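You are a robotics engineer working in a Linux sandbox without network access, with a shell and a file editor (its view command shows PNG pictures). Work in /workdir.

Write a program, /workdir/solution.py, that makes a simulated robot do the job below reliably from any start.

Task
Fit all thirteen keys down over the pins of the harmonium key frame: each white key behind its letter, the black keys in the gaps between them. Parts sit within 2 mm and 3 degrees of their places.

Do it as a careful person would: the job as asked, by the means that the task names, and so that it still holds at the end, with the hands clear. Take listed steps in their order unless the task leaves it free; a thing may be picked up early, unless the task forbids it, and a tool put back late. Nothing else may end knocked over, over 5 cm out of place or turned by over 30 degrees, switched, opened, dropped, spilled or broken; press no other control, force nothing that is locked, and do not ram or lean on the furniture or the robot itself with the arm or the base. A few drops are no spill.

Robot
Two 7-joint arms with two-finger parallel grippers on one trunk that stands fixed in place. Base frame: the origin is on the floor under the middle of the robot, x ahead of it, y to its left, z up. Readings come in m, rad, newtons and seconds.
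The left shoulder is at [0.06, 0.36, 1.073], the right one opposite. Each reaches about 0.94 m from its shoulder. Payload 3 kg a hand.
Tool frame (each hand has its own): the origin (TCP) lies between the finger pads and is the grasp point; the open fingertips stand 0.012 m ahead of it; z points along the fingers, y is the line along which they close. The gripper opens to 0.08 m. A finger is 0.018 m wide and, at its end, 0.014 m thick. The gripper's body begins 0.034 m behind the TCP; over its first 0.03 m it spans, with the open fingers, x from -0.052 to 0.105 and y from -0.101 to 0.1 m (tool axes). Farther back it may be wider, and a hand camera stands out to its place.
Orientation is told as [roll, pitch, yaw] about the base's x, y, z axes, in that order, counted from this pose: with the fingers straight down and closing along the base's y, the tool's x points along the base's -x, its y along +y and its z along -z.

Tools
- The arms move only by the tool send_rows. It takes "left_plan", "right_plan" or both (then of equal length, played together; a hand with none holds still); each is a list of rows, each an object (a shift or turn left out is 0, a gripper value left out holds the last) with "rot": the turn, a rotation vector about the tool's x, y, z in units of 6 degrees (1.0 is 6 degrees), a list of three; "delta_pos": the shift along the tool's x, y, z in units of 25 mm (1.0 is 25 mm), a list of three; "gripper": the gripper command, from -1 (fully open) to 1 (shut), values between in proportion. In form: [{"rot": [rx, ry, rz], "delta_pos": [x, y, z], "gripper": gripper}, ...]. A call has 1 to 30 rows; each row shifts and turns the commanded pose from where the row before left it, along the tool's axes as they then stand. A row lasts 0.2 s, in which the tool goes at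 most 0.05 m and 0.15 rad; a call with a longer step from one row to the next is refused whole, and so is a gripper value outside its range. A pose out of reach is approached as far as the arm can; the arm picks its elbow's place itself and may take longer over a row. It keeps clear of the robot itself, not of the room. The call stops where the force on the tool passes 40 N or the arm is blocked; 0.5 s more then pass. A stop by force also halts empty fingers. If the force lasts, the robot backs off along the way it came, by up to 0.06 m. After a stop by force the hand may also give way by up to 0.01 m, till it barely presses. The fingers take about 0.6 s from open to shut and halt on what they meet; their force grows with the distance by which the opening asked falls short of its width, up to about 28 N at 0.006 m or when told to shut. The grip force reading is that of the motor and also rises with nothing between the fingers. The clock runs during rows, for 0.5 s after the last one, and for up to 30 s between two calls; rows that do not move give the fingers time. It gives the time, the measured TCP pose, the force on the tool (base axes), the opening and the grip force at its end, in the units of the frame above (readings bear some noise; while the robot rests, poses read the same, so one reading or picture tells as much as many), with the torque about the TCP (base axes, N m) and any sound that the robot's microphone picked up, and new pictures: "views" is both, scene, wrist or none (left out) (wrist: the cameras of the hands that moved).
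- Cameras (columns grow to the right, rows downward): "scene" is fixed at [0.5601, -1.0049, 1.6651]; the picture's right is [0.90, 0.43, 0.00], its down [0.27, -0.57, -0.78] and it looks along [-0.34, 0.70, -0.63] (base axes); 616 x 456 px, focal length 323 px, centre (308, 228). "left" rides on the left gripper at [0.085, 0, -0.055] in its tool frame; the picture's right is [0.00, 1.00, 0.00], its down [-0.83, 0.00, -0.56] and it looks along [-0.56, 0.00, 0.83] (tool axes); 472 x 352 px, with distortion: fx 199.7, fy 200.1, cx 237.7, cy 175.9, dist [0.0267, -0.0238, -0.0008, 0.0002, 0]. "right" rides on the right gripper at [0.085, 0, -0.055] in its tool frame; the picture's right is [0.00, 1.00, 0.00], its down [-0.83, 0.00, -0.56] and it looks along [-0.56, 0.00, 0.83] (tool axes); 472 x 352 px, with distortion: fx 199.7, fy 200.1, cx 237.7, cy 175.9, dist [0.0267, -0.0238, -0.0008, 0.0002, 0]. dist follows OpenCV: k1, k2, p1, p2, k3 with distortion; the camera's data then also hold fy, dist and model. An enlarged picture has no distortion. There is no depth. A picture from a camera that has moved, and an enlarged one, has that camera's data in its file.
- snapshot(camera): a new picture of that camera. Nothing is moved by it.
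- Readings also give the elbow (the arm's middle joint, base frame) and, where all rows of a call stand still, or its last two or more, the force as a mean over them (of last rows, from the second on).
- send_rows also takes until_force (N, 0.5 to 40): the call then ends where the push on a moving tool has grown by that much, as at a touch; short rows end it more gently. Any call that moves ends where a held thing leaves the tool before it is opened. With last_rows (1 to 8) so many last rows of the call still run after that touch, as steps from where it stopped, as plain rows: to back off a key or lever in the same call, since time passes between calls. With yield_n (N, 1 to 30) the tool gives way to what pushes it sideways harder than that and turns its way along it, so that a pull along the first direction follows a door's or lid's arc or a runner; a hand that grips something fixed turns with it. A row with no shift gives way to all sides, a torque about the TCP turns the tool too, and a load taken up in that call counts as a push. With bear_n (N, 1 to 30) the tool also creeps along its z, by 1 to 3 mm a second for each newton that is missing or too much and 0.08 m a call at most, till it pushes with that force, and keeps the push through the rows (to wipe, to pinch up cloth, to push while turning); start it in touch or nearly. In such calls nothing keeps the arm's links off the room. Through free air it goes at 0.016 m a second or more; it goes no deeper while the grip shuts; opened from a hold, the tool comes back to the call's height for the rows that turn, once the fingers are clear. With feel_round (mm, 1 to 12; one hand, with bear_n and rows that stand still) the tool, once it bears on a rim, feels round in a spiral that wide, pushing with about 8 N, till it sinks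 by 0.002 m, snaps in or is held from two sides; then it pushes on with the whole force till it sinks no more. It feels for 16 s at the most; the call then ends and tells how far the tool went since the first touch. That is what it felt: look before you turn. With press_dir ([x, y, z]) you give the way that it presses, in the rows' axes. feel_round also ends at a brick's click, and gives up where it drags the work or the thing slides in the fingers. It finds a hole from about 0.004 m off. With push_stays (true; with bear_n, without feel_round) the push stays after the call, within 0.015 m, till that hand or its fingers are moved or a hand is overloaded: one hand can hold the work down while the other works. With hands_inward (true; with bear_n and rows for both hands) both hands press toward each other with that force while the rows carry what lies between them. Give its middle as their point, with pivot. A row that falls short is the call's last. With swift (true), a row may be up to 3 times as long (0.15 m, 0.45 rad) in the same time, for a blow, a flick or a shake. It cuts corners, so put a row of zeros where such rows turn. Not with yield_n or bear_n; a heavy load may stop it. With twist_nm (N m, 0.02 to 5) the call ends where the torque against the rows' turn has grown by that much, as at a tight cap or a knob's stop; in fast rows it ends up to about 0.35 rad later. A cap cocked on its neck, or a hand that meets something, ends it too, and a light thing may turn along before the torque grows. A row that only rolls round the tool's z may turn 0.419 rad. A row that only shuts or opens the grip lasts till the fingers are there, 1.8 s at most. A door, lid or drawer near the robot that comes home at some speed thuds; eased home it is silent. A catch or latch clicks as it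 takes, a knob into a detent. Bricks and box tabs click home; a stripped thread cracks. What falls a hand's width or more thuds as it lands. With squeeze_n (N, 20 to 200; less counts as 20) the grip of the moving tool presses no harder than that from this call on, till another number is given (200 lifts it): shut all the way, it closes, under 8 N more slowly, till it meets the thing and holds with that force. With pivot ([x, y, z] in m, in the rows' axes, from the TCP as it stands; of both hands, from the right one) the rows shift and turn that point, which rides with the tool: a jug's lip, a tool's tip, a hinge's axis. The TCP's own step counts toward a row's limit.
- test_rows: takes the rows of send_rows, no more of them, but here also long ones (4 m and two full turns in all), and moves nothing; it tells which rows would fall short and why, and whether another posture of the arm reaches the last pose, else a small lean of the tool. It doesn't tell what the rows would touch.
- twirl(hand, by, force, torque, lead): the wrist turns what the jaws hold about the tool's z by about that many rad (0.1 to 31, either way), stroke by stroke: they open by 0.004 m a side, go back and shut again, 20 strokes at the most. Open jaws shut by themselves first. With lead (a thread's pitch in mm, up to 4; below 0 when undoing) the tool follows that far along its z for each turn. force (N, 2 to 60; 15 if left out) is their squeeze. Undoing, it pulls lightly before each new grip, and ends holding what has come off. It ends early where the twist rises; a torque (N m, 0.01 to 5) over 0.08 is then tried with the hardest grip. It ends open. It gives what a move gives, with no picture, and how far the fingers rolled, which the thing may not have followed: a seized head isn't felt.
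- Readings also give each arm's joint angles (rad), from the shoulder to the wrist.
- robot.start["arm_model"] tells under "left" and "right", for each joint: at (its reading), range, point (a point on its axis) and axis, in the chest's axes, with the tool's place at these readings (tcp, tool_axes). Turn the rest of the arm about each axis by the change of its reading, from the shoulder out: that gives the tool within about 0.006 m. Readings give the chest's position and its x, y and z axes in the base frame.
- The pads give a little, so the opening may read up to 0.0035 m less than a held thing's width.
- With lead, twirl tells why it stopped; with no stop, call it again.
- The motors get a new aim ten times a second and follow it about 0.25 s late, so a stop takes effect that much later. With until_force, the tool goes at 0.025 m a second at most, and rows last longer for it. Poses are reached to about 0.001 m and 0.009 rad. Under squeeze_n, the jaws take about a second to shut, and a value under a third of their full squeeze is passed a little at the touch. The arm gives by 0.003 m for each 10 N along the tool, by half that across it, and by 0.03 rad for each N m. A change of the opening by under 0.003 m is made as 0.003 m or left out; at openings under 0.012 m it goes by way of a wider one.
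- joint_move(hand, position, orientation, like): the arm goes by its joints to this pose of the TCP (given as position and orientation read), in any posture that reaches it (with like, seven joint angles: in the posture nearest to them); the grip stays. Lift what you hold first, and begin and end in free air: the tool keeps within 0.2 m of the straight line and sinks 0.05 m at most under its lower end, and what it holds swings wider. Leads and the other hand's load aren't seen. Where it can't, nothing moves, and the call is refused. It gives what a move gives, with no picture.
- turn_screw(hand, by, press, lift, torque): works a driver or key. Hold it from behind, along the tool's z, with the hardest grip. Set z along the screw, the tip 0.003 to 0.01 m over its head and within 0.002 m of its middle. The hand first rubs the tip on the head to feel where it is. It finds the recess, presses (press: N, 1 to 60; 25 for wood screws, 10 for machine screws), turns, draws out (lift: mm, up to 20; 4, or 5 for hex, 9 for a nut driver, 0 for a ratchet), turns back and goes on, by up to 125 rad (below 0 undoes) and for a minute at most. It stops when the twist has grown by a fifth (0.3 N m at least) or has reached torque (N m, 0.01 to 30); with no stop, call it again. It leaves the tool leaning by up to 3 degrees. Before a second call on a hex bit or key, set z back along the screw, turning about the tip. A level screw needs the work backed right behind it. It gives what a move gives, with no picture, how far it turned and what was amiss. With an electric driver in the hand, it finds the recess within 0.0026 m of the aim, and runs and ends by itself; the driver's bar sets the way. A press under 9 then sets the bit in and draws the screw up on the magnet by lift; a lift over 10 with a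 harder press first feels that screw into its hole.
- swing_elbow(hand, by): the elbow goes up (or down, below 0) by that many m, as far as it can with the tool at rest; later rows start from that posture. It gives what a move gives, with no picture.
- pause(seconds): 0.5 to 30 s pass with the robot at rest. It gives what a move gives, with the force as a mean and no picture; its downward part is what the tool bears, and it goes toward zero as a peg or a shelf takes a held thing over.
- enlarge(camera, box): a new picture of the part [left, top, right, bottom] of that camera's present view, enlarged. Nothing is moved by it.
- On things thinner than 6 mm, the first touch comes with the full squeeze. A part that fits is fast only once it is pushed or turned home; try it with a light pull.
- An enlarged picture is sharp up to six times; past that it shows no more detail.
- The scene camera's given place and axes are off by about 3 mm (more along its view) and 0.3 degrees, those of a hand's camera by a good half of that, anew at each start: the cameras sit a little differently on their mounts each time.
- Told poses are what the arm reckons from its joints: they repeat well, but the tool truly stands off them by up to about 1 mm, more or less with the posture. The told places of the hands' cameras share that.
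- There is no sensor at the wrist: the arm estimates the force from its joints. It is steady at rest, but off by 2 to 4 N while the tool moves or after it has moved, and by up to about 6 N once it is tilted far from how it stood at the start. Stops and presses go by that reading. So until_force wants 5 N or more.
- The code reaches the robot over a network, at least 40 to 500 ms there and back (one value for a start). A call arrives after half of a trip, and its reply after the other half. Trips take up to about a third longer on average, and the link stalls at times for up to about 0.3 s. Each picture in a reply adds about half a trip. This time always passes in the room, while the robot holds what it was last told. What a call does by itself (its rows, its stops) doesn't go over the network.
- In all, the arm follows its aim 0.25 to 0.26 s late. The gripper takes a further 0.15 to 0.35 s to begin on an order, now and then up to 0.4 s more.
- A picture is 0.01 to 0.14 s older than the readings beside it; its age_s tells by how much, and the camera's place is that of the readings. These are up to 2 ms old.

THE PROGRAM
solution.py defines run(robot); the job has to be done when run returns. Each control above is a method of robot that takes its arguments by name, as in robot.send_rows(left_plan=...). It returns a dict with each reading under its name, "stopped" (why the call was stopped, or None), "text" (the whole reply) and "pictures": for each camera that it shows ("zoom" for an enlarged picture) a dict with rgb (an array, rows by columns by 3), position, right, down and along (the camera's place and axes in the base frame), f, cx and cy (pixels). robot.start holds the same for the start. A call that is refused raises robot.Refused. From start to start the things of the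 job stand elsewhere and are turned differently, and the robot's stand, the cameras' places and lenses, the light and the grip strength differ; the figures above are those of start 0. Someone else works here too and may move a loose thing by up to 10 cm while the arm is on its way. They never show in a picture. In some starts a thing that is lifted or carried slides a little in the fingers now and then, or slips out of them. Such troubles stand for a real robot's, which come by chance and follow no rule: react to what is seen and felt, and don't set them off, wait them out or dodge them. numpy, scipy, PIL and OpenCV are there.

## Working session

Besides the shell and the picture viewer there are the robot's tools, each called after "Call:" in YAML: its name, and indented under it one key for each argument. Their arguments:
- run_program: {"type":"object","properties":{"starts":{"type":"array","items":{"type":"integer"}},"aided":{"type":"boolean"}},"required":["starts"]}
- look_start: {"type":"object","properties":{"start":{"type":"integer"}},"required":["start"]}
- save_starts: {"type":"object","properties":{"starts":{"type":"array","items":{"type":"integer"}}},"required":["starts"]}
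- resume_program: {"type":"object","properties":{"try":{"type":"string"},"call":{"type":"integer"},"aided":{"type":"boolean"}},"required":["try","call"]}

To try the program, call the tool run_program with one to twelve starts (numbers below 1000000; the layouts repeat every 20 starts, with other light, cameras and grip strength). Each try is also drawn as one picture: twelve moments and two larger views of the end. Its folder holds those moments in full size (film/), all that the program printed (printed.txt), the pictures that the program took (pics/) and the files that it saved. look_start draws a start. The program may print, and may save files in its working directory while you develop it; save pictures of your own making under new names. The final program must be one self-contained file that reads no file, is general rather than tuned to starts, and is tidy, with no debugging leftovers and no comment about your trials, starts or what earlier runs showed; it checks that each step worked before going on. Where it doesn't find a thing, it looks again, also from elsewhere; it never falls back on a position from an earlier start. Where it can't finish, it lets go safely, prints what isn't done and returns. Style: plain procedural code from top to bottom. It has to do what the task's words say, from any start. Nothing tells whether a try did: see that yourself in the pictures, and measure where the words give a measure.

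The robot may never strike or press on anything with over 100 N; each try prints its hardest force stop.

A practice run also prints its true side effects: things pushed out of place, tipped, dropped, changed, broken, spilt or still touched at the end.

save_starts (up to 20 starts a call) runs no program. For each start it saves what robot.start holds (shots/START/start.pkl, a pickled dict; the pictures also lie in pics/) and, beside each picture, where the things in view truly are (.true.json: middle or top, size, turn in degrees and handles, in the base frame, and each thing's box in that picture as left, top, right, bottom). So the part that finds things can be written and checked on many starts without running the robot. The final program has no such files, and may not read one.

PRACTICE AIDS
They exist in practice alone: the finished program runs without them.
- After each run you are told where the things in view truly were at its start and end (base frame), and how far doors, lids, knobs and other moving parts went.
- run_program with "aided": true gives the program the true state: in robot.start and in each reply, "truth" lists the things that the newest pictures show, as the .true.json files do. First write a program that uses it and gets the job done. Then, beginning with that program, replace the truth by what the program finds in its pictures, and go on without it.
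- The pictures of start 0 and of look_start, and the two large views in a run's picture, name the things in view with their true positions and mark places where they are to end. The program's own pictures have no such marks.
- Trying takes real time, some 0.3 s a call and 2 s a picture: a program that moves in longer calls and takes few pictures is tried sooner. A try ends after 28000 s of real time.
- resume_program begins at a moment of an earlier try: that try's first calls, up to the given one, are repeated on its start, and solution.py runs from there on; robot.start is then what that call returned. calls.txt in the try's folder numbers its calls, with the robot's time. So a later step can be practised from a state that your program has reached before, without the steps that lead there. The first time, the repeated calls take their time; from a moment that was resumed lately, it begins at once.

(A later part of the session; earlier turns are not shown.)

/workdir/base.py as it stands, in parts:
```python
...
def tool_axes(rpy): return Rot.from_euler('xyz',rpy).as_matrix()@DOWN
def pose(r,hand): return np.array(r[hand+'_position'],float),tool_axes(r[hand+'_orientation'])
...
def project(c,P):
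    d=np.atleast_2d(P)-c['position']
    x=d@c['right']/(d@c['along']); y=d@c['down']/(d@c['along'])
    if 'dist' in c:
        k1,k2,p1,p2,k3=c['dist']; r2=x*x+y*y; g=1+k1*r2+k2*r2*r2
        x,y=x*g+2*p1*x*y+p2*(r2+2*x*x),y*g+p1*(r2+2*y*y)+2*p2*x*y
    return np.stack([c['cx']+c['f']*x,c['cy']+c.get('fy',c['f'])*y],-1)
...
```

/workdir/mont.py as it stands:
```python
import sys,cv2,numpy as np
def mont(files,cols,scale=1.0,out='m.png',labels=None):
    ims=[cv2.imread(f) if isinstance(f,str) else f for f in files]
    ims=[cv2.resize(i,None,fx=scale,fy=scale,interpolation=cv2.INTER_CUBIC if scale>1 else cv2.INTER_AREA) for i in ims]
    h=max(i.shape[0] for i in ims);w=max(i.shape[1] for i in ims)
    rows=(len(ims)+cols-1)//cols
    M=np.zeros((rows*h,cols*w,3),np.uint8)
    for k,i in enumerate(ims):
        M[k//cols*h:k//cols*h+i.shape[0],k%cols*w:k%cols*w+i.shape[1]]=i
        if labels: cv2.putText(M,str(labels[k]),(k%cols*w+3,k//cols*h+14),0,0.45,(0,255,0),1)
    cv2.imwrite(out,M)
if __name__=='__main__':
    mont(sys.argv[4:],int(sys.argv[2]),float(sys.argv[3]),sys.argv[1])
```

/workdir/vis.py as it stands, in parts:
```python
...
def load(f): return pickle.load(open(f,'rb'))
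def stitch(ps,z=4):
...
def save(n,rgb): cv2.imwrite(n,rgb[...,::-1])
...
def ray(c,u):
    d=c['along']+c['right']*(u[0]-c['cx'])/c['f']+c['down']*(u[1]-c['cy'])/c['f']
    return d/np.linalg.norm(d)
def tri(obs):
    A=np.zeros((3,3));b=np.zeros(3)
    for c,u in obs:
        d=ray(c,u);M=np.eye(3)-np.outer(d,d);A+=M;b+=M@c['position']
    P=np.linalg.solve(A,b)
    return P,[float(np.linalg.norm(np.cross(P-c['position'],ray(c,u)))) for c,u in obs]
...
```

```bash
cd /workdir; cat runs/006_start0/printed.txt | grep -v '\->' ; python3 - <<'E'
from vis import *
from mont import mont
ims=[]
for n in 'b0 b1 w1 b_u b_s w_u w_s'.split():
    c=stitch(load(f'runs/006_start0/{n}.pkl')); save(f'v/{n}.png',c['rgb']); print(n,c['rgb'].shape,c['position'],c['f']); ims.append(c['rgb'][...,::-1])
mont(ims[:3],3,1,'v/a.png'); mont(ims[3:],4,1,'v/b.png')
E
```

```text
0.0106
[0.4988, 0.001, 1.1503] [-1.573, 0.0, -0.007]
0.0221
[0.5009, -0.0005, 1.1497] [-1.569, -0.004, 0.002]
b0 (1055, 481, 3) [0.549  0.3438 0.9548] 602.6
b1 (1055, 481, 3) [0.5492 0.3443 1.1044] 602.6
w1 (1055, 481, 3) [0.5693 0.1884 1.1055] 602.6
b_u (953, 473, 3) [ 0.434  -0.1841  1.1501] 801.9
b_s (874, 473, 3) [ 0.4345 -0.1951  1.1196] 801.1
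w_u (949, 473, 3) [ 0.435  -0.1851  1.151 ] 802.8
w_s (875, 472, 3) [ 0.4348 -0.1943  1.12  ] 801.1
```

View /workdir/v/a.png

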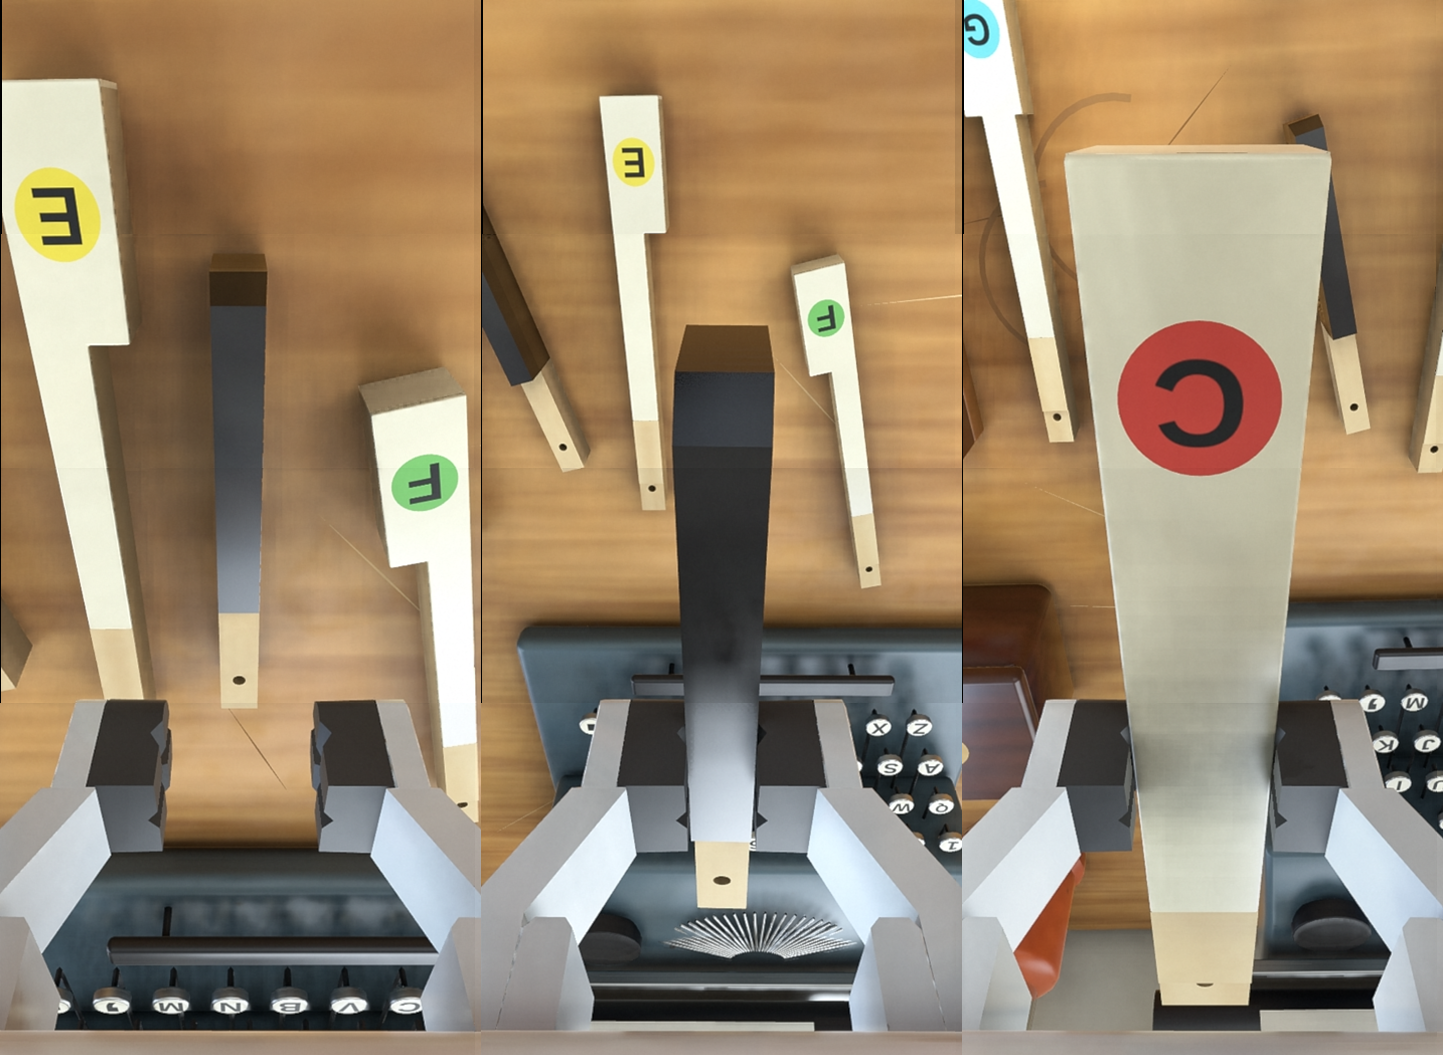

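View /workdir/v/b.png

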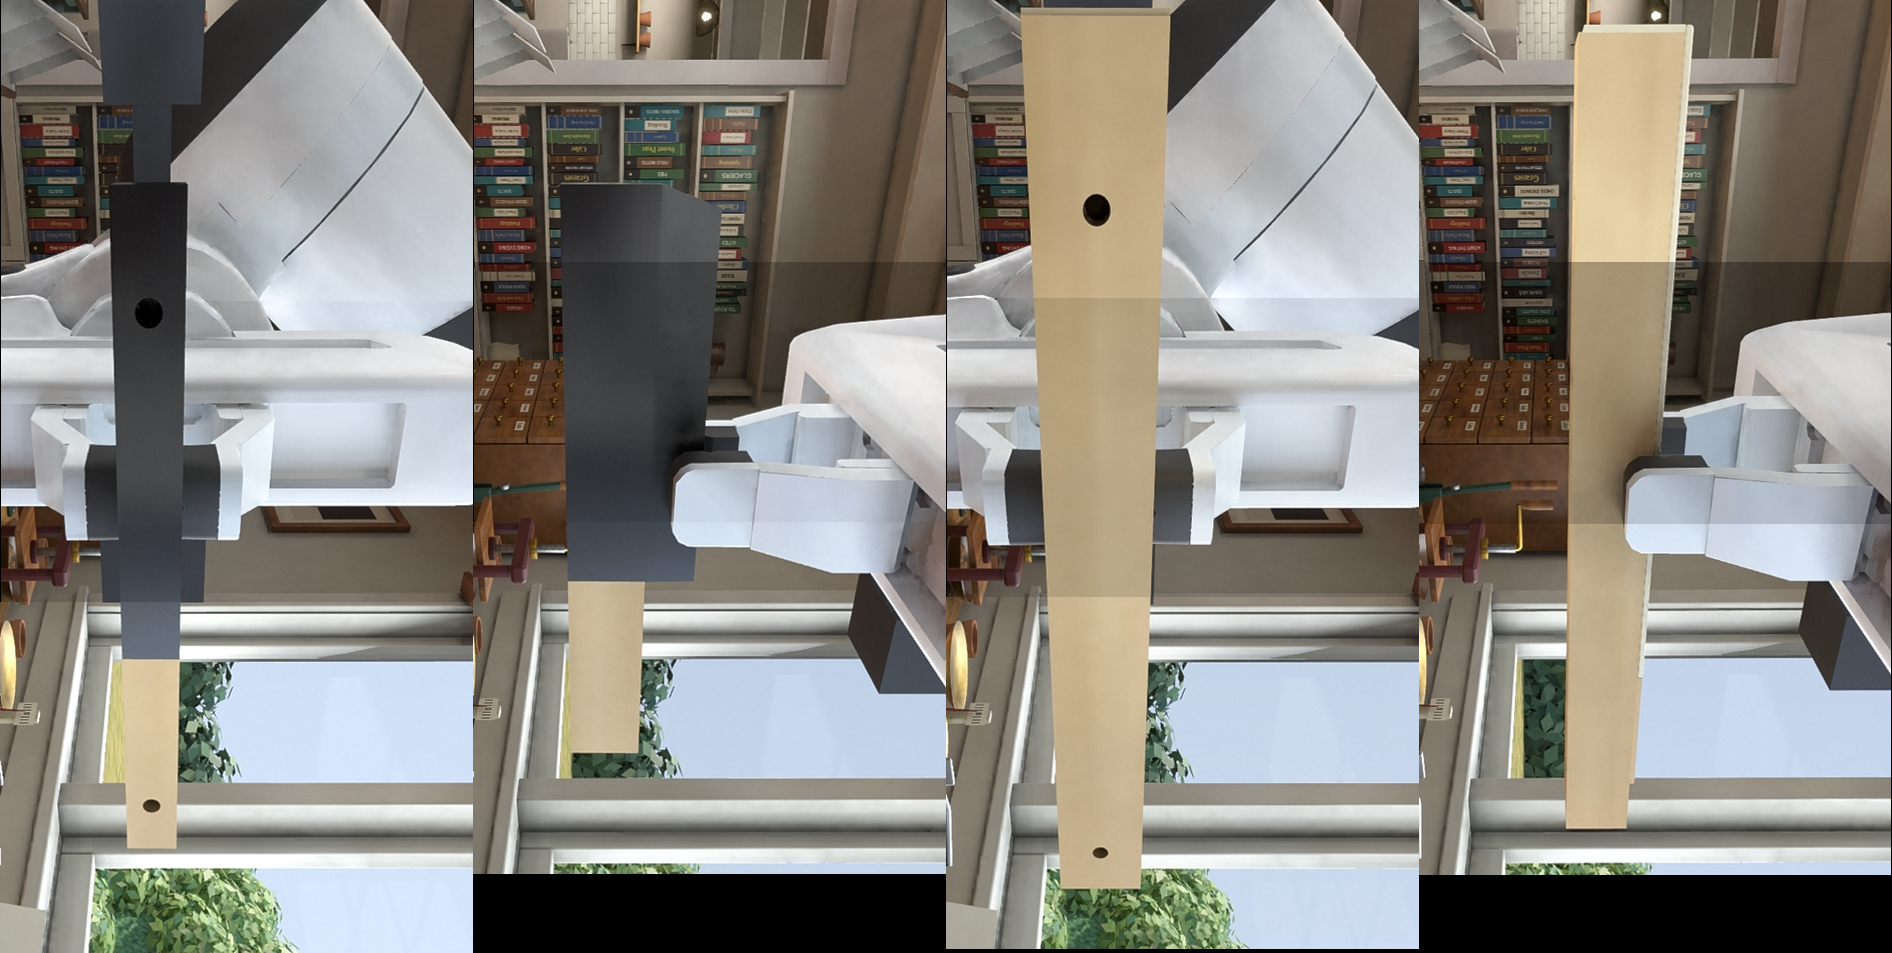

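```bash
cd /workdir; python3 - <<'E'
from vis import *
np.set_printoptions(precision=1,suppress=True)
C={n:stitch(load(f'runs/006_start0/{n}.pkl')) for n in 'b_u b_s w_u w_s b1 w1 b0'.split()}
def ony(c,u,y):
    d=ray(c,u); return (c['position']+d*(y-c['position'][1])/d[1])*1000
print('black under')
for y in (-0.035,):
  for n,u in [('fl',(110,183)),('fr',(187,183)),('hole',(148.5,313)),('hl',(134.5,313)),('hr',(162.5,313)),('ht',(148.5,297.5)),('hb',(148.5,328.5)),('cap l',(123,659)),('cap r',(179,659)),('rh',(151.5,806)),('rhl',(143,806)),('rhr',(160,806)),('el',(127,849)),('er',(176,849))]: print(n,ony(C['b_u'],u,y))
print('black side')
for n,u in [('f bot',(561,183)),('f 20',(660,183)),('f top',(718,205)),('cap bot',(568,581)),('cap tail',(644,581)),('cap top',(695,581)),('e bot',(571,752)),('e top',(638,752)),('finger tip',(672,510))]: print(n,ony(C['b_s'],(u[0]-473,u[1]),-0.005))
print('white under')
for n,u in [('ivory',(1022,8)),('fl',(1022,15)),('fr',(1170,15)),('hole',(1096.5,210)),('hl',(1083,210)),('hr',(1110,210)),('ht',(1096,194)),('hb',(1096,226)),('rh',(1100.5,853)),('rhl',(1093,853)),('rhr',(1108,853)),('el',(1061,888)),('er',(1140,888))]: print(n,ony(C['w_u'],(u[0]-946,u[1]),-0.0245))
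print('white side')
for n,u in [('f bot',(1577,33)),('f wood',(1685,33)),('f top',(1693,26)),('iv end',(1644,677)),('iv end low',(1639,677)),('step',(1635,783)),('step low',(1630,783)),('e bot',(1566,828)),('e top',(1627,828)),('finger tip',(1625,510))]: print(n,ony(C['w_s'],(u[0]-1419,u[1]),-0.0105))
E
```

```text
black under
fl [ 437.8  -35.  1143. ]
fr [ 437.8  -35.  1155.1]
hole [ 456.3  -35.  1149. ]
hl [ 456.3  -35.  1146.6]
hr [ 456.3  -35.  1151.4]
ht [ 453.9  -35.  1149. ]
hb [ 458.7  -35.  1149. ]
cap l [ 524.8  -35.  1143.2]
cap r [ 524.8  -35.  1155.3]
rh [ 567.3  -35.  1149.3]
rhl [ 567.3  -35.  1147.2]
rhr [ 567.3  -35.  1151.4]
el [ 582.   -35.  1142.9]
er [ 582.   -35.  1155.6]
black side
f bot [ 439.4   -5.  1112.6]
f 20 [ 439.4   -5.  1132.3]
f top [ 443.1   -5.  1144.2]
cap bot [ 526.6   -5.  1112.3]
cap tail [ 526.6   -5.  1132.1]
cap top [ 526.6   -5.  1145.4]
e bot [ 583.1   -5.  1112.1]
e top [ 583.1   -5.  1132.3]
finger tip [ 507.3   -5.  1138.4]
white under
ivory [ 416.7  -24.5 1137.9]
fl [ 417.5  -24.5 1137.8]
fr [ 417.4  -24.5 1160.5]
hole [ 443.   -24.5 1149.1]
hl [ 443.   -24.5 1146.8]
hr [ 443.   -24.5 1151.4]
ht [ 440.7  -24.5 1149. ]
hb [ 445.3  -24.5 1149. ]
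rh [ 595.7  -24.5 1149.2]
rhl [ 595.7  -24.5 1147.1]
rhr [ 595.7  -24.5 1151.2]
el [ 609.7  -24.5 1137.7]
er [ 609.7  -24.5 1160.5]
white side
f bot [ 417.1  -10.5 1125.5]
f wood [ 417.2  -10.5 1144.7]
f top [ 416.3  -10.5 1146. ]
iv end [ 552.7  -10.5 1146.4]
iv end low [ 552.7  -10.5 1145. ]
step [ 590.3  -10.5 1146.2]
step low [ 590.3  -10.5 1144.7]
e bot [ 608.5  -10.5 1125.7]
e top [ 608.5  -10.5 1144.7]
finger tip [ 505.3  -10.5 1138.7]
```

```bash
cd /workdir; cat > ba0.py <<'E'
from vis import *
from scipy.optimize import least_squares
from scipy.spatial.transform import Rotation as Rot
np.set_printoptions(precision=2,suppress=True,linewidth=200)
C={n:stitch(load(f'runs/004_start0/{n}.pkl')) for n in ['f1','f2','f3']}
for n in C:
    ps=load(f'runs/004_start0/{n}.pkl'); 
    for k in ('position','right','down','along'): C[n][k]=ps[-1][k]
    print(n,[np.abs(p['position']-ps[-1]['position']).max()*1000 for p in ps],[round(np.abs(p['along']-ps[-1]['along']).max()*1000,1) for p in ps])
obs={}
def T(name,*us): obs[name]=us
for i,x in enumerate(zip([(219,92),(315,96),(412,99),(508,102),(603,105),(699,109),(795,111),(890,114)],[(324,157),(451,160),(578,163),(704,166),(829,170),(953,173),(1077,176),(1200,179)],[(221,203),(253,286),(281,355),(305,413),(325,463),(343,507),(359,546),(372,581)][::-1])): T('dot%d'%i,*x)
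for i,x in enumerate(zip([(220,253),(315,256),(410,259),(505,262),(599,266),(694,269),(788,272),(882,274)],[(372,344),(483,347),(596,349),(706,351),(815,353),(924,356),(1034,358),(1143,360)],[(377,229),(396,312),(414,381),(429,440),(441,490),(452,535),(461,573),(469,608)][::-1])): T('wtip%d'%i,*x)
T('wbase3',(504,276),(707,307),(447,454))
T('wbase7',(864,286),(1124,317),(391,192))
for i,x in enumerate(zip([(352,437),(457,440),(560,443),(714,448),(824,451)],[(552,473),(662,475),(770,476),(931,480),(1046,482)],[(584,564),(582,517),(581,462),(577,361),(574,269)])): T('btip%d'%i,*x)
for i,x in enumerate(zip([(249,826),(313,828),(360,829),(408,830),(455,832),(501,833),(548,835),(594,836),(641,837),(689,838),(737,839),(787,840),(836,841)],[(501,703),(556,703),(597,704),(638,704),(678,705),(718,706),(758,706),(797,707),(837,707),(877,708),(919,709),(963,709),(1005,710)],[(885,645),(899,622),(909,602),(921,581),(934,557),(947,532),(962,504),(978,475),(996,442),(1016,406),(1038,364),(1064,317),(1092,266)])): T('rtip%d'%i,*x)
T('cheek front out',(1002,154),(1324,254),(216,104))
T('cheek back in',(840,868),(1011,689),(1160,189))
T('slip front low',(1001,80),(1357,140),(139,80))
T('slip front hi',(109,50),(163,108),(362,615))
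T('felt front hi',(185,213),(315,254),(447,591))
T('felt back hi',(211,477),(404,456),(619,594))
T('rfelt front hi',(236,752),(478,610),(834,598))
def cams(x):
    out=[]
    for k,n in enumerate(['f1','f2','f3']):
        c=dict(C[n]); A=np.stack([c['right'],c['down'],c['along']],1)
        e=x[6+6*k:12+6*k]
        c['position']=c['position']+A@(x[:3]+e[:3])/1000; A=A@Rot.from_rotvec((x[3:6]+e[3:])/1000).as_matrix()
        c['right'],c['down'],c['along']=A.T; out.append(c)
    return out
def pts(x):
    cs=cams(x); return cs,{n:tri(list(zip(cs,us)))[0] for n,us in obs.items()}
def res(x):
    cs,P=pts(x)
    return np.concatenate([(project(c,P[n])[0]-u)/1.0 for n,us in obs.items() for c,u in zip(cs,us)]+[x[:3]/1.5,x[3:6]/3]+[x[6:]/np.tile([.4,.4,.4,1,1,1],3)]+[[(np.linalg.norm(P['dot0']-P['dot7'])-0.1645)*1e4]])
r=least_squares(res,np.zeros(24)); print(r.x,np.std(r.fun))
cs,P=pts(r.x)
v=P['wtip7']-P['wtip0']+P['dot7']-P['dot0']; v/=np.linalg.norm(v)
u=np.cross(v,[0,0,1.]); u/=np.linalg.norm(u); R=np.stack([u,v,np.cross(u,v)],1)
o=np.mean([P['wtip%d'%i] for i in range(8)],0); print(o,v)
for n in P: print(n,R.T@(P[n]-o)*1000+[26,0,(o[2]-.8)*1000])
E
python3 ba0.py
```

```text
f1 [np.float64(0.0), np.float64(0.0), np.float64(0.0), np.float64(0.0), np.float64(0.0), np.float64(0.0), np.float64(0.0), np.float64(0.0), np.float64(0.0), np.float64(0.0)] [np.float64(0.1), np.float64(0.0), np.float64(0.0), np.float64(0.0), np.float64(0.1), np.float64(0.0), np.float64(0.0), np.float64(0.1), np.float64(0.0), np.float64(0.0)]
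f2 [np.float64(0.09999999999998899), np.float64(0.09999999999998899), np.float64(0.09999999999998899), np.float64(0.09999999999998899), np.float64(0.0), np.float64(0.09999999999998899), np.float64(0.09999999999998899), np.float64(0.09999999999998899), np.float64(0.09999999999998899), np.float64(0.0), np.float64(0.09999999999998899), np.float64(0.09999999999998899), np.float64(0.0)] [np.float64(0.1), np.float64(0.1), np.float64(0.1), np.float64(0.1), np.float64(0.1), np.float64(0.1), np.float64(0.1), np.float64(0.1), np.float64(0.1), np.float64(0.0), np.float64(0.0), np.float64(0.0), np.float64(0.0)]
f3 [np.float64(0.500000000000056), np.float64(0.10000000000001674), np.float64(0.09999999999998899), np.float64(0.09999999999998899), np.float64(0.0), np.float64(0.0), np.float64(0.0), np.float64(0.0), np.float64(0.0), np.float64(0.0)] [np.float64(1.4), np.float64(0.6), np.float64(0.4), np.float64(0.2), np.float64(0.1), np.float64(0.1), np.float64(0.0), np.float64(0.1), np.float64(0.1), np.float64(0.0)]
[ 0.05 -1.48 -0.5  -0.28  0.16 -1.95 -0.23 -0.03 -0.14 -0.12  0.14 -0.51  0.21 -0.02  0.09  0.25 -0.3   0.44  0.03 -0.05  0.02 -0.16  0.18 -0.15] 0.7091812368972936
[ 0.54 -0.04  0.84] [0.03 1.   0.  ]
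dot0 [-11.46 -82.77  30.65]
dot1 [-11.31 -59.32  30.47]
dot2 [-11.35 -35.55  30.66]
dot3 [-11.38 -11.98  30.86]
dot4 [-11.3   11.4   31.16]
dot5 [-11.28  34.82  31.35]
dot6 [-11.41  58.27  31.47]
dot7 [-11.39  81.72  31.24]
wtip0 [ 25.96 -82.    41.2 ]
wtip1 [ 26.03 -58.64  41.02]
wtip2 [ 26.07 -35.04  41.09]
wtip3 [ 26.   -11.62  40.83]
wtip4 [26.09 11.61 40.72]
wtip5 [26.05 35.1  40.77]
wtip6 [25.91 58.57 40.78]
wtip7 [25.89 82.03 40.6 ]
wbase3 [ 25.82 -12.31  26.32]
wbase7 [25.94 82.64 26.56]
btip0 [ 68.23 -51.04  41.03]
btip1 [ 68.13 -23.53  41.08]
btip2 [68.2   3.5  40.72]
btip3 [68.19 44.09 40.85]
btip4 [68.14 73.13 40.83]
rtip0 [176.1  -82.56  52.94]
rtip1 [176.07 -64.21  53.12]
rtip2 [175.8  -50.5   53.29]
rtip3 [175.73 -36.76  53.31]
rtip4 [176.   -23.27  53.15]
rtip5 [175.89  -9.88  53.21]
rtip6 [176.15   3.63  52.91]
rtip7 [176.14  16.89  52.97]
rtip8 [176.22  30.47  52.75]
rtip9 [176.2   44.21  52.84]
rtip10 [176.18  58.34  52.77]
rtip11 [176.08  73.01  52.75]
rtip12 [175.9   87.17  52.96]
cheek front out [ -0.85 108.09  38.  ]
cheek back in [192.74  96.47  37.8 ]
slip front low [-19.45 108.55  29.17]
slip front hi [ -20.08 -108.55   30.5 ]
felt front hi [ 13.85 -95.45  26.72]
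felt back hi [ 80.14 -95.35  26.73]
rfelt front hi [164.14 -94.93  26.43]
```

```bash
cd /workdir; cat > kin.py <<'E'
import numpy as np,pickle
from scipy.spatial.transform import Rotation as Rot
from scipy.optimize import least_squares
from base import tool_axes
d=pickle.load(open('shots/0/start.pkl','rb')); M=d['arm_model']; chest=np.array(d['chest position'])
def fk(h,q):
    m=M[h]; R=np.eye(3); t=np.zeros(3)
    for a,p,q0,qi in zip(np.array(m['axis']),np.array(m['point']),m['at'],q):
        r=Rot.from_rotvec(a/np.linalg.norm(a)*(qi-q0)).as_matrix(); t=t+R@(p-r@p); R=R@r
    return chest+t+R@m['tcp'],R@np.array(m['tool_axes']).T
def ik(h,p,R,q0=None):
    m=M[h]; lo,hi=np.array(m['range']).T
    q0=np.array(m['at']) if q0 is None else q0
    f=lambda q:np.concatenate([(lambda a:np.r_[(a[0]-p)*1000,Rot.from_matrix(a[1]@R.T).as_rotvec()*300])(fk(h,q)),(q-q0)*0.05])
    r=least_squares(f,q0,bounds=(lo,hi)); return r.x,np.linalg.norm(r.fun[:6])
if __name__=='__main__':
  np.set_printoptions(precision=2,suppress=True)
  for pitch in (0,-0.15,0.3):
    for z in (0.825,0.86,0.92,1.0):
      out=[]
      for y in (0.36,0.1,-0.1,-0.25):
        lo,hi=0.4,1.1
        for i in range(8):
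            mid=(lo+hi)/2
            q,e=ik('left',np.array([mid,y,z]),tool_axes([0,pitch,0]))
            if e<0.5: lo=mid;qq=q
            else: hi=mid
        out.append((y,round(lo,3),round(float(np.hypot(lo-.06,y-.36)),3)))
      print(pitch,z,out,qq)
E
python3 kin.py; python3 - <<'E'
import pickle,numpy as np
from base import *
np.set_printoptions(precision=4,suppress=True)
for s in (0,1,2,3,12):
    d=pickle.load(open(f'shots/{s}/start.pkl','rb'))
    for h in ('left','right'):
        p,R=pose(d,h); c=d['pictures'][h]
        print(s,h,R.T@(c['position']-p),R.T@c['right'],R.T@c['along'])
E
```

```text
0 0.825 [(0.36, 0.865, 0.805), (0.1, 0.821, 0.804), (-0.1, 0.723, 0.807), (-0.25, 0.586, 0.805)] [ 0.84  1.33  0.05  0.55 -0.05  1.26  0.87]
0 0.86 [(0.36, 0.868, 0.808), (0.1, 0.824, 0.807), (-0.1, 0.723, 0.807), (-0.25, 0.589, 0.807)] [ 0.85  1.32  0.03  0.48 -0.03  1.34  0.86]
0 0.92 [(0.36, 0.865, 0.805), (0.1, 0.821, 0.804), (-0.1, 0.72, 0.804), (-0.25, 0.586, 0.805)] [ 0.86  1.24  0.01  0.47 -0.01  1.43  0.86]
0 1.0 [(0.36, 0.854, 0.794), (0.1, 0.81, 0.794), (-0.1, 0.706, 0.793), (-0.25, 0.57, 0.795)] [ 0.87  1.13  0.01  0.47 -0.01  1.55  0.88]
-0.15 0.825 [(0.36, 0.895, 0.835), (0.1, 0.851, 0.833), (-0.1, 0.75, 0.829), (-0.25, 0.616, 0.825)] [ 0.87  1.37 -0.04  0.5  -0.08  1.18  0.89]
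-0.15 0.86 [(0.36, 0.895, 0.835), (0.1, 0.854, 0.835), (-0.1, 0.753, 0.832), (-0.25, 0.619, 0.827)] [ 0.88  1.34 -0.1   0.47 -0.02  1.24  0.87]
-0.15 0.92 [(0.36, 0.895, 0.835), (0.1, 0.851, 0.833), (-0.1, 0.753, 0.832), (-0.25, 0.616, 0.825)] [ 0.86  1.21 -0.01  0.55 -0.11  1.28  0.88]
-0.15 1.0 [(0.36, 0.887, 0.827), (0.1, 0.843, 0.825), (-0.1, 0.739, 0.82), (-0.25, 0.602, 0.816)] [ 0.88  1.12 -0.02  0.51 -0.1   1.41  0.88]
0.3 0.825 [(0.36, 0.802, 0.742), (0.1, 0.758, 0.745), (-0.1, 0.657, 0.754), (-0.25, 0.523, 0.766)] [0.81 1.33 0.18 0.54 0.05 1.47 0.86]
0.3 0.86 [(0.36, 0.802, 0.742), (0.1, 0.758, 0.745), (-0.1, 0.657, 0.754), (-0.25, 0.526, 0.767)] [ 0.79  1.32  0.24  0.47 -0.01  1.56  0.88]
0.3 0.92 [(0.36, 0.799, 0.739), (0.1, 0.755, 0.742), (-0.1, 0.654, 0.752), (-0.25, 0.52, 0.764)] [0.8  1.19 0.19 0.54 0.05 1.6  0.89]
0.3 1.0 [(0.36, 0.786, 0.726), (0.1, 0.742, 0.73), (-0.1, 0.641, 0.741), (-0.25, 0.504, 0.754)] [ 0.8   1.13  0.27  0.47 -0.    1.74  0.94]
0 left [ 0.0854 -0.0004 -0.0554] [-0.0034  1.     -0.0002] [-0.5639 -0.0017  0.8259]
0 right [ 0.0854  0.0002 -0.0544] [-0.001   1.     -0.0001] [-0.5636 -0.0005  0.826 ]
1 left [ 0.0848  0.     -0.0552] [0.0024 1.     0.0007] [-0.5609  0.0007  0.8279]
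1 right [ 0.0853 -0.0002 -0.0544] [0.0014 1.     0.0003] [-0.5611  0.0006  0.8278]
2 left [ 0.0844 -0.0001 -0.0554] [0.0008 1.     0.0015] [-0.5611 -0.0008  0.8276]
2 right [ 0.0856 -0.0003 -0.0544] [0.0007 1.     0.0013] [-0.5617 -0.0007  0.8273]
3 left [ 0.085   0.0001 -0.0548] [ 0.002   1.     -0.0006] [-0.562   0.0016  0.8271]
3 right [ 0.085  -0.0001 -0.0541] [ 0.0007  1.     -0.0003] [-0.5618  0.0007  0.8272]
12 left [ 0.0853  0.0006 -0.0551] [0.0004 1.     0.002 ] [-0.5631 -0.0014  0.8264]
12 right [ 0.0845 -0.0002 -0.0543] [0.0013 1.     0.0021] [-0.5618 -0.001   0.8272]
```

```bash
cd /workdir; cat > fitlib.py <<'E'
import numpy as np, cv2
from scipy.spatial.transform import Rotation
MM=0.001
def frame_of(position=(0,0,0),rotvec=(0,0,0)):
    T=np.eye(4); T[:3,:3]=Rotation.from_rotvec(rotvec).as_matrix(); T[:3,3]=position; return T
def apply(T,P): return P@T[:3,:3].T+T[:3,3]
inv=np.linalg.inv
def view_of(p):
    T=np.eye(4); A=np.stack([p['right'],p['down'],p['along']],1); U,_,V=np.linalg.svd(A); T[:3,:3]=U@V; T[:3,3]=p['position']
    return dict(pose=T,rgb=p['rgb'].astype(np.float32),f=np.array([p['f'],p.get('fy',p['f'])]),c=np.array([p['cx'],p['cy']]),dist=p.get('dist'))
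def pixels(view,Q):
    z=np.maximum(Q[...,2],1e-3); x,y=Q[...,0]/z,Q[...,1]/z
    if view['dist'] is not None:
        k1,k2,p1,p2,k3=view['dist']; r2=np.minimum(x*x+y*y,2.6); g=1+r2*(k1+r2*(k2+r2*k3))
        x,y=x*g+2*p1*x*y+p2*(r2+2*x*x),y*g+p1*(r2+2*y*y)+2*p2*x*y
    return np.stack([x,y],-1)*view['f']+view['c']-view.get('off',0)
def project(view,P): return pixels(view,apply(inv(view['pose']),P))
def sample(img,uv):
    uv=uv.astype(np.float32); m=uv.reshape(uv.shape[0],-1,2)
    out=cv2.remap(img,m[...,0],m[...,1],cv2.INTER_LINEAR,borderMode=cv2.BORDER_REPLICATE)
    return out.reshape(uv.shape[:-1]+img.shape[2:])
def line(p,q,sign,n=None,step=3.0,margin=1.0):
    p,q=np.array(p,float),np.array(q,float); L=np.linalg.norm(q-p)
    n=n or max(2,int(L/step)); t=np.linspace(margin/L,1-margin/L,n)[:,None]
    return np.hstack([(p+t*(q-p))*MM,np.tile((q-p)/L,(n,1)),np.full((n,1),sign)])
def circle(c,r,sign,n):
    a=np.arange(n)*2*np.pi/n; z=0*a
    return np.stack([(c[0]+r*np.cos(a))*MM,(c[1]+r*np.sin(a))*MM,z+c[2]*MM,-np.sin(a),np.cos(a),z,z+sign],1)
def find_edges(view,P,T,sign,reach):
    uv=project(view,P); t=project(view,P+T*1e-4)-uv; t/=np.linalg.norm(t,axis=1)[:,None]+1e-12
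    n=np.stack([-t[:,1],t[:,0]],1)
    s=np.arange(-reach-2.5,reach+2.6,0.5)
    pr=sample(view['rgb'],uv[:,None,None]+s[None,:,None,None]*n[:,None,None]+np.array([-1.,0,1])[None,None,:,None]*t[:,None,None]).mean(2)
    k=np.arange(-4,5)*0.5; k=k*np.exp(-k*k/2/0.8**2); k/=(k*np.arange(-4,5)*0.5).sum()
    g=sum(k[i]*pr[:,i:len(s)-8+i] for i in range(9)); s=s[4:-4]
    m=np.linalg.norm(g,axis=2)*((-g.sum(2)*sign[:,None]>=0))
    peak=(m[:,1:-1]>=m[:,:-2])&(m[:,1:-1]>m[:,2:])
    sc=m[:,1:-1]*peak*np.exp(-0.5*(s[1:-1]/reach)**2)
    i=sc.argmax(1)+1; r=np.arange(len(i)); a,b,c=m[r,i-1],m[r,i],m[r,i+1]
    off=s[i]+0.25*(a-c)/np.minimum(a-2*b+c,-1e-6)
    h,w=view['rgb'].shape[:2]
    inside=(uv[:,0]>3)&(uv[:,0]<w-4)&(uv[:,1]>3)&(uv[:,1]<h-4)
    return uv,n,off,np.where(sc.max(1)>0,b,0),inside
E
cat > cal.py <<'E'
from fitlib import *
import pickle,json
from scipy.optimize import least_squares
np.set_printoptions(precision=2,suppress=True,linewidth=200)
L=lambda f:[view_of(p) for p in pickle.load(open(f,'rb'))]
D=dict(hw=11.,sh=50.,iv=135.,st=172.,end=190.,hole=176.,hr=2.,dx=24.,dr=8.,dy=0.,tz=18.8,dz=20.1)
TAILS=dict(c=(-1.5,11),d=(-6.5,6.5),e=(-11,1.5),f=(-1.2,11),g=(-4.2,8),a=(-8,4.2),b=(-11,1.2),C=(-11,11))
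for k,(a,b) in TAILS.items(): D[k+'0']=a;D[k+'1']=b; D[k+'h']=(a+b)/2
def white(D,k):
    t0,t1,hw=D[k+'0'],D[k+'1'],D['hw']; z=20; sh=D['sh']
    E=[line((0,hw,z),(0,-hw,z),1,8),line((0,-hw,z),(sh,-hw,z),1,16),line((sh,hw,z),(0,hw,z),1,16),
       line((sh,t0,z),(D['iv'],t0,z),1,24),line((D['iv'],t1,z),(sh,t1,z),1,24),line((D['iv'],t0,z),(D['iv'],t1,z),1,5),
       line((D['end'],t0,D['tz']),(D['end'],t1,D['tz']),1,5),circle((D['hole'],D[k+'h'],D['tz']),D['hr'],-1,12),circle((D['dx'],D['dy'],D['dz']),D['dr'],-1,24)]
    if TAILS[k][0]>-8.1:E.append(line((sh,-hw,z),(sh,t0,z),1,3,margin=0.8))
    if TAILS[k][1]<8.1:E.append(line((sh,t1,z),(sh,hw,z),1,3,margin=0.8))
    return np.vstack(E)
tr={t['name']:t for t in json.load(open('shots/0/pics/000_scene.true.json'))['things']}
NM=dict(c='low c',d='d',e='e',f='f',g='g',a='a',b='b',C='high c')
def tpose(k):
    t=tr['white %s key'%NM[k]]; y=np.radians(t['yaw']+90); return frame_of([*t['centre'][:2],0.8],[0,0,y])@frame_of([-0.095,0,0])
sets=[]
for f,ks in [('k1','gCe'),('k2','ef'),('k3','bca'),('k4','db')]:
    vs=L(f'runs/004_start0/{f}.pkl')[2:]
    for v in vs: v['pose']=vs[-1]['pose']
    for k in ks: sets.append([k,vs,tpose(k)])
vs=L('runs/004_start0/g0.pkl')[1:]; sets.append(['g',vs,tpose('g')])
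names=[n for n in D if n not in('end','tz','dz')]
for reach in (10,6,4,3,2,2):
    obs=[]
    for k,vs,T in sets:
        E=white(D,k); o=[]
        for v in vs:
            uv,n,off,g,ins=find_edges(v,apply(T,E[:,:3]),E[:,3:6]@T[:3,:3].T,E[:,6],reach)
            ok=ins&(g>6); 
            if ok.any(): o.append((v,ok,(uv+n*off[:,None])[ok],n[ok]))
        obs.append(o)
    free=reach<=4
    def unpack(x):
        d=dict(D)
        if free: d.update({n:D[n]+a for n,a in zip(names,x[6*len(sets):])})
        return d,[s[2]@frame_of(x[6*i:6*i+3]*MM,x[6*i+3:6*i+6]*MM) for i,s in enumerate(sets)]
    def res(x):
        d,Ts=unpack(x); out=[]
        for (k,_,_),T,o in zip(sets,Ts,obs):
            P=apply(T,white(d,k)[:,:3])
            out+=[((project(v,P[ok])-u)*n).sum(1) for v,ok,u,n in o]
            out.append([T[2,0]/0.002,T[2,1]/0.002,(T[2,3]-0.8)/0.002])
        return np.concatenate(out+[x*0.01])
    r=least_squares(res,np.zeros(6*len(sets)+free*len(names)),loss='soft_l1',f_scale=0.3,max_nfev=8)
    D,Ts=unpack(r.x)
    for s,T in zip(sets,Ts): s[2]=T
    print(reach,np.median(np.abs(r.fun)))
print({k:round(float(v),2) for k,v in D.items()})
for k,vs,T in sets: print(k,(inv(tpose(k))@T)[:3,3]*1000,Rotation.from_matrix((inv(tpose(k))@T)[:3,:3]).as_rotvec()*1000)
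E
time python3 cal.py
```

```text
10 0.642174874989032
6 0.49471235521915335
4 0.1368524445043079
3 0.08873903608757737
2 0.08787190308031277
2 0.08514725020071773
{'hw': 11.24, 'sh': 47.95, 'iv': 134.81, 'st': 172.0, 'end': 190.0, 'hole': 175.93, 'hr': 2.02, 'dx': 21.9, 'dr': 8.45, 'dy': 0.02, 'tz': 18.8, 'dz': 20.1, 'c0': -1.74, 'c1': 11.29, 'ch': 4.71, 'd0': -7.28, 'd1': 7.27, 'dh': -0.06, 'e0': -11.26, 'e1': 1.73, 'eh': -4.7, 'f0': -0.77, 'f1': 11.27, 'fh': 5.26, 'g0': -4.55, 'g1': 8.28, 'gh': 1.85, 'a0': -8.08, 'a1': 4.65, 'ah': -1.79, 'b0': -11.23, 'b1': 0.79, 'bh': -5.19, 'C0': -11.3, 'C1': 11.33, 'Ch': -0.01}
g [ 1.13 -0.49 -0.63] [ 0.16 -0.33  2.04]
C [ 0.79 -0.29 -0.17] [-0.01  1.36  2.96]
e [ 1.8   0.89 -0.21] [ 0.05  0.2  -9.14]
e [ 1.85  0.47 -1.2 ] [ 0.03  0.08 -8.13]
f [ 1.39 -1.22 -0.22] [-0.03  0.68  2.99]
b [0.86 0.15 1.73] [ 0.18 -0.28  1.16]
c [ 0.62 -0.17  1.77] [ 0.05 -0.39  4.85]
a [0.84 0.07 1.38] [-0.13 -1.93  3.19]
d [ 0.95 -0.01  1.94] [-0.01 -0.06 -2.53]
b [1.14 0.02 2.23] [-0.07 -0.27  0.55]
g [ 1.44 -0.68  0.49] [-0.02  2.53  2.12]
real	0m18.016s
user	0m21.723s
sys	0m0.259s
```

```bash
cd /workdir; cat > cal2.py <<'E'
from fitlib import *
import pickle,json
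from scipy.optimize import least_squares
np.set_printoptions(precision=2,suppress=True,linewidth=200)
L=lambda f:[view_of(p) for p in pickle.load(open(f,'rb'))]
D=dict(w=6.1,wt=5.,ch=3.6,zm=19.2,cap=85.,tz=19.,tw=6.1,hole=126.,hr=2.,top=32.)
def verts(D): return np.array([[x,s*w,z] for s in (-1,1) for x,w,z in [(0,D['w'],0),(D['cap'],D['w'],0),(0,D['w'],D['zm']),(D['cap'],D['w'],D['zm']),(D['ch'],D['wt'],D['top']),(D['cap'],D['wt'],D['top'])]])
def hull(D,v,T):
    V=verts(D); Q=apply(inv(v['pose'])@T,V*MM); h=cv2.convexHull((Q[:,:2]/Q[:,2:]).astype(np.float32),returnPoints=False).ravel()
    return [(a,b,max(2,int(np.linalg.norm(V[a]-V[b])/3))) for a,b in zip(h,np.roll(h,-1)) if not (V[a][0]>80 and V[b][0]>80 and max(V[a][2],V[b][2])<20)]
def black(D,h,x0):
    V=verts(D); z=D['tz']; w=D['tw']
    return np.vstack([line(V[a],V[b],0,n) for a,b,n in h]+[line((x0,-w,z),(140,-w,z),1,10),line((140,w,z),(x0,w,z),1,10),line((140,-w,z),(140,w,z),1,4),circle((D['hole'],0,z),D['hr'],-1,12)])
def tp(x,y,yaw): return frame_of([x,y,0.8],[0,0,np.radians(yaw+90)])@frame_of([-0.07,0,0])
sets=[]
for f,ks in [('004_start0/k1',[(.713,.146,-92),(.639,.245,-75),(.645,.343,-90)]),('004_start0/k2',[(.645,.343,-90)]),('004_start0/k3',[(.649,-.251,-91)]),('004_start0/k4',[(.587,-.394,-102)]),('006_start0/b0',[(.645,.343,-90)])]:
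    vs=L(f'runs/{f}.pkl')[1+('k' in f):]
    for v in vs: v['pose']=vs[-1]['pose']
    for k in ks: sets.append([k,vs,tp(*k)@frame_of([.001,0,0])])
vs=L('runs/006_start0/b1.pkl')[1:]; sets.append([None,vs,frame_of([0,0.001,1.049-.836])@tp(.645,.343,-90)])
names=[n for n in D if n not in('zm',)]
for reach in (10,6,4,3,2,2):
    obs=[]
    for k,vs,T in sets:
        h=hull(D,vs[0],T); E=black(D,h,115); o=[]
        for v in vs:
            uv,n,off,g,ins=find_edges(v,apply(T,E[:,:3]),E[:,3:6]@T[:3,:3].T,E[:,6],reach)
            ok=ins&(g>6); 
            if ok.any(): o.append((v,ok,(uv+n*off[:,None])[ok],n[ok]))
        obs.append((h,o))
    free=reach<=4
    def unpack(x):
        d=dict(D)
        if free: d.update({n:D[n]+a for n,a in zip(names,x[6*len(sets):])})
        return d,[s[2]@frame_of(x[6*i:6*i+3]*MM,x[6*i+3:6*i+6]*MM) for i,s in enumerate(sets)]
    def res(x):
        d,Ts=unpack(x); out=[]
        for (k,_,_),T,(h,o) in zip(sets,Ts,obs):
            P=apply(T,black(d,h,115)[:,:3])
            out+=[((project(v,P[ok])-u)*n).sum(1) for v,ok,u,n in o]
            out.append([T[2,0]/0.004,T[2,1]/0.004,(T[2,3]-0.8)/0.002 if k else 0])
        return np.concatenate(out+[x*0.01,[(d['top']-32)*3]])
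    r=least_squares(res,np.zeros(6*len(sets)+free*len(names)),loss='soft_l1',f_scale=0.3,max_nfev=8)
    D,Ts=unpack(r.x)
    for s,T in zip(sets,Ts): s[2]=T
    print(reach,np.median(np.abs(r.fun)))
print({k:round(float(v),2) for k,v in D.items()})
for k,vs,T in sets: print(k,T[:3,3]*1000,Rotation.from_matrix(T[:3,:3]).as_rotvec()*1000)

# frame
D=dict(du=-11.35,dz=31.,dr=9.,dv=0.,pr=1.5,ru=176.,bu=68.,wu=26.)
WV=82.25-23.5*np.arange(8); BV=[73.25,44.25,3.75,-23.5,-50.75]; RV=sorted(list(WV+[4.75,0,-4.75,5.25,1.875,-1.875,-5.25,0])+BV)
def model(D,eye):
    E=[circle((D['du'],v+D['dv'],D['dz']),D['dr'],1,24) for v in WV]
    for u,vs,z0,z1 in [(26,WV,33,38),(D['bu'],BV,33,38),(D['ru'],RV,36,50)]:
        for v in vs:
            d=np.array([u,v])-eye[:2]; d=np.array([-d[1],d[0]])/np.linalg.norm(d)*D['pr']
            E+=[line((u+s*d[0],v+s*d[1],z0),(u+s*d[0],v+s*d[1],z1),0,3,margin=0) for s in (1,-1)]
    return np.vstack(E)
T0=frame_of([.598,-.044,.8],[0,0,np.radians(-2)])@frame_of([-.0865,0,0])
sets=[[L(f'runs/004_start0/f{i}.pkl')[1:],T0] for i in (1,2,3)]
for s in sets:
    for v in s[0]: v['pose']=s[0][-1]['pose']
names=['du','dr','dv','pr','ru','bu','dz']
for reach in (10,6,4,3,2,2):
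    obs=[]
    for vs,T in sets:
        eye=apply(inv(T),vs[0]['pose'][:3,3])*1000; E=model(D,eye); o=[]
        for v in vs:
            uv,n,off,g,ins=find_edges(v,apply(T,E[:,:3]),E[:,3:6]@T[:3,:3].T,E[:,6],reach)
            ok=ins&(g>4)
            if reach>4: ok[192:]=False
            if ok.any(): o.append((v,ok,(uv+n*off[:,None])[ok],n[ok]))
        obs.append((eye,o))
    free=reach<=3
    def unpack(x):
        d=dict(D)
        if free: d.update({n:D[n]+a for n,a in zip(names,x[6*len(sets):])})
        return d,[s[1]@frame_of(x[6*i:6*i+3]*MM,x[6*i+3:6*i+6]*MM) for i,s in enumerate(sets)]
    def res(x):
        d,Ts=unpack(x); out=[]
        for T,(eye,o) in zip(Ts,obs):
            P=apply(T,model(d,eye)[:,:3])
            out+=[((project(v,P[ok])-u)*n).sum(1) for v,ok,u,n in o]
            out.append([T[2,0]/0.004,T[2,1]/0.004])
        return np.concatenate(out+[x*0.01,[(d['dz']-31)*1]])
    r=least_squares(res,np.zeros(6*len(sets)+free*len(names)),loss='soft_l1',f_scale=0.3,max_nfev=8)
    D,Ts=unpack(r.x)
    for s,T in zip(sets,Ts): s[1]=T
    print(reach,np.median(np.abs(r.fun)))
print({k:round(float(v),2) for k,v in D.items()})
for vs,T in sets: print(T[:3,3]*1000,Rotation.from_matrix(T[:3,:3]).as_rotvec()*1000)
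E
time python3 cal2.py
```

```text
10 0.3588882494037727
6 0.32273753353290746
4 0.2009392782512995
3 0.12081803328356425
2 0.10340075343076154
2 0.11534113301257165
{'w': 5.99, 'wt': 5.49, 'ch': 3.91, 'zm': 19.2, 'cap': 84.99, 'tz': 19.07, 'tw': 6.17, 'hole': 125.95, 'hr': 2.02, 'top': 31.4}
(0.713, 0.146, -92) [643.54 148.61 800.64] [  6.33   0.49 -38.82]
(0.639, 0.245, -75) [572.09 226.48 800.6 ] [ -6.1   -0.89 260.37]
(0.645, 0.343, -90) [576.29 342.95 800.57] [-16.38  -0.34  -5.48]
(0.645, 0.343, -90) [576.06 343.38 800.58] [ 6.18  0.62 -5.06]
(0.649, -0.251, -91) [ 579.77 -250.1   801.81] [ -0.2   -6.61 -14.74]
(0.587, -0.394, -102) [ 519.81 -378.75  801.26] [   4.32  -11.29 -212.83]
(0.645, 0.343, -90) [575.59 343.12 801.58] [ 1.93  5.   -5.12]
None [ 574.89  344.58 1014.25] [17.89  0.96 -6.3 ]
10 1.485243473427159
6 1.0690913409034577
4 0.945420153335784
3 0.44119533369807606
2 0.19280253384761226
2 0.15604472345545276
{'du': -10.91, 'dz': 30.75, 'dr': 8.54, 'dv': -0.0, 'pr': 1.48, 'ru': 175.88, 'bu': 68.02, 'wu': 26.0}
[512.39 -41.35 800.29] [  1.18  -0.47 -31.93]
[512.06 -41.9  801.1 ] [  1.4    0.6  -31.57]
[508.38 -46.77 797.12] [-19.83   0.76 -16.79]
real	0m18.032s
user	0m26.134s
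sys	0m0.216s
```

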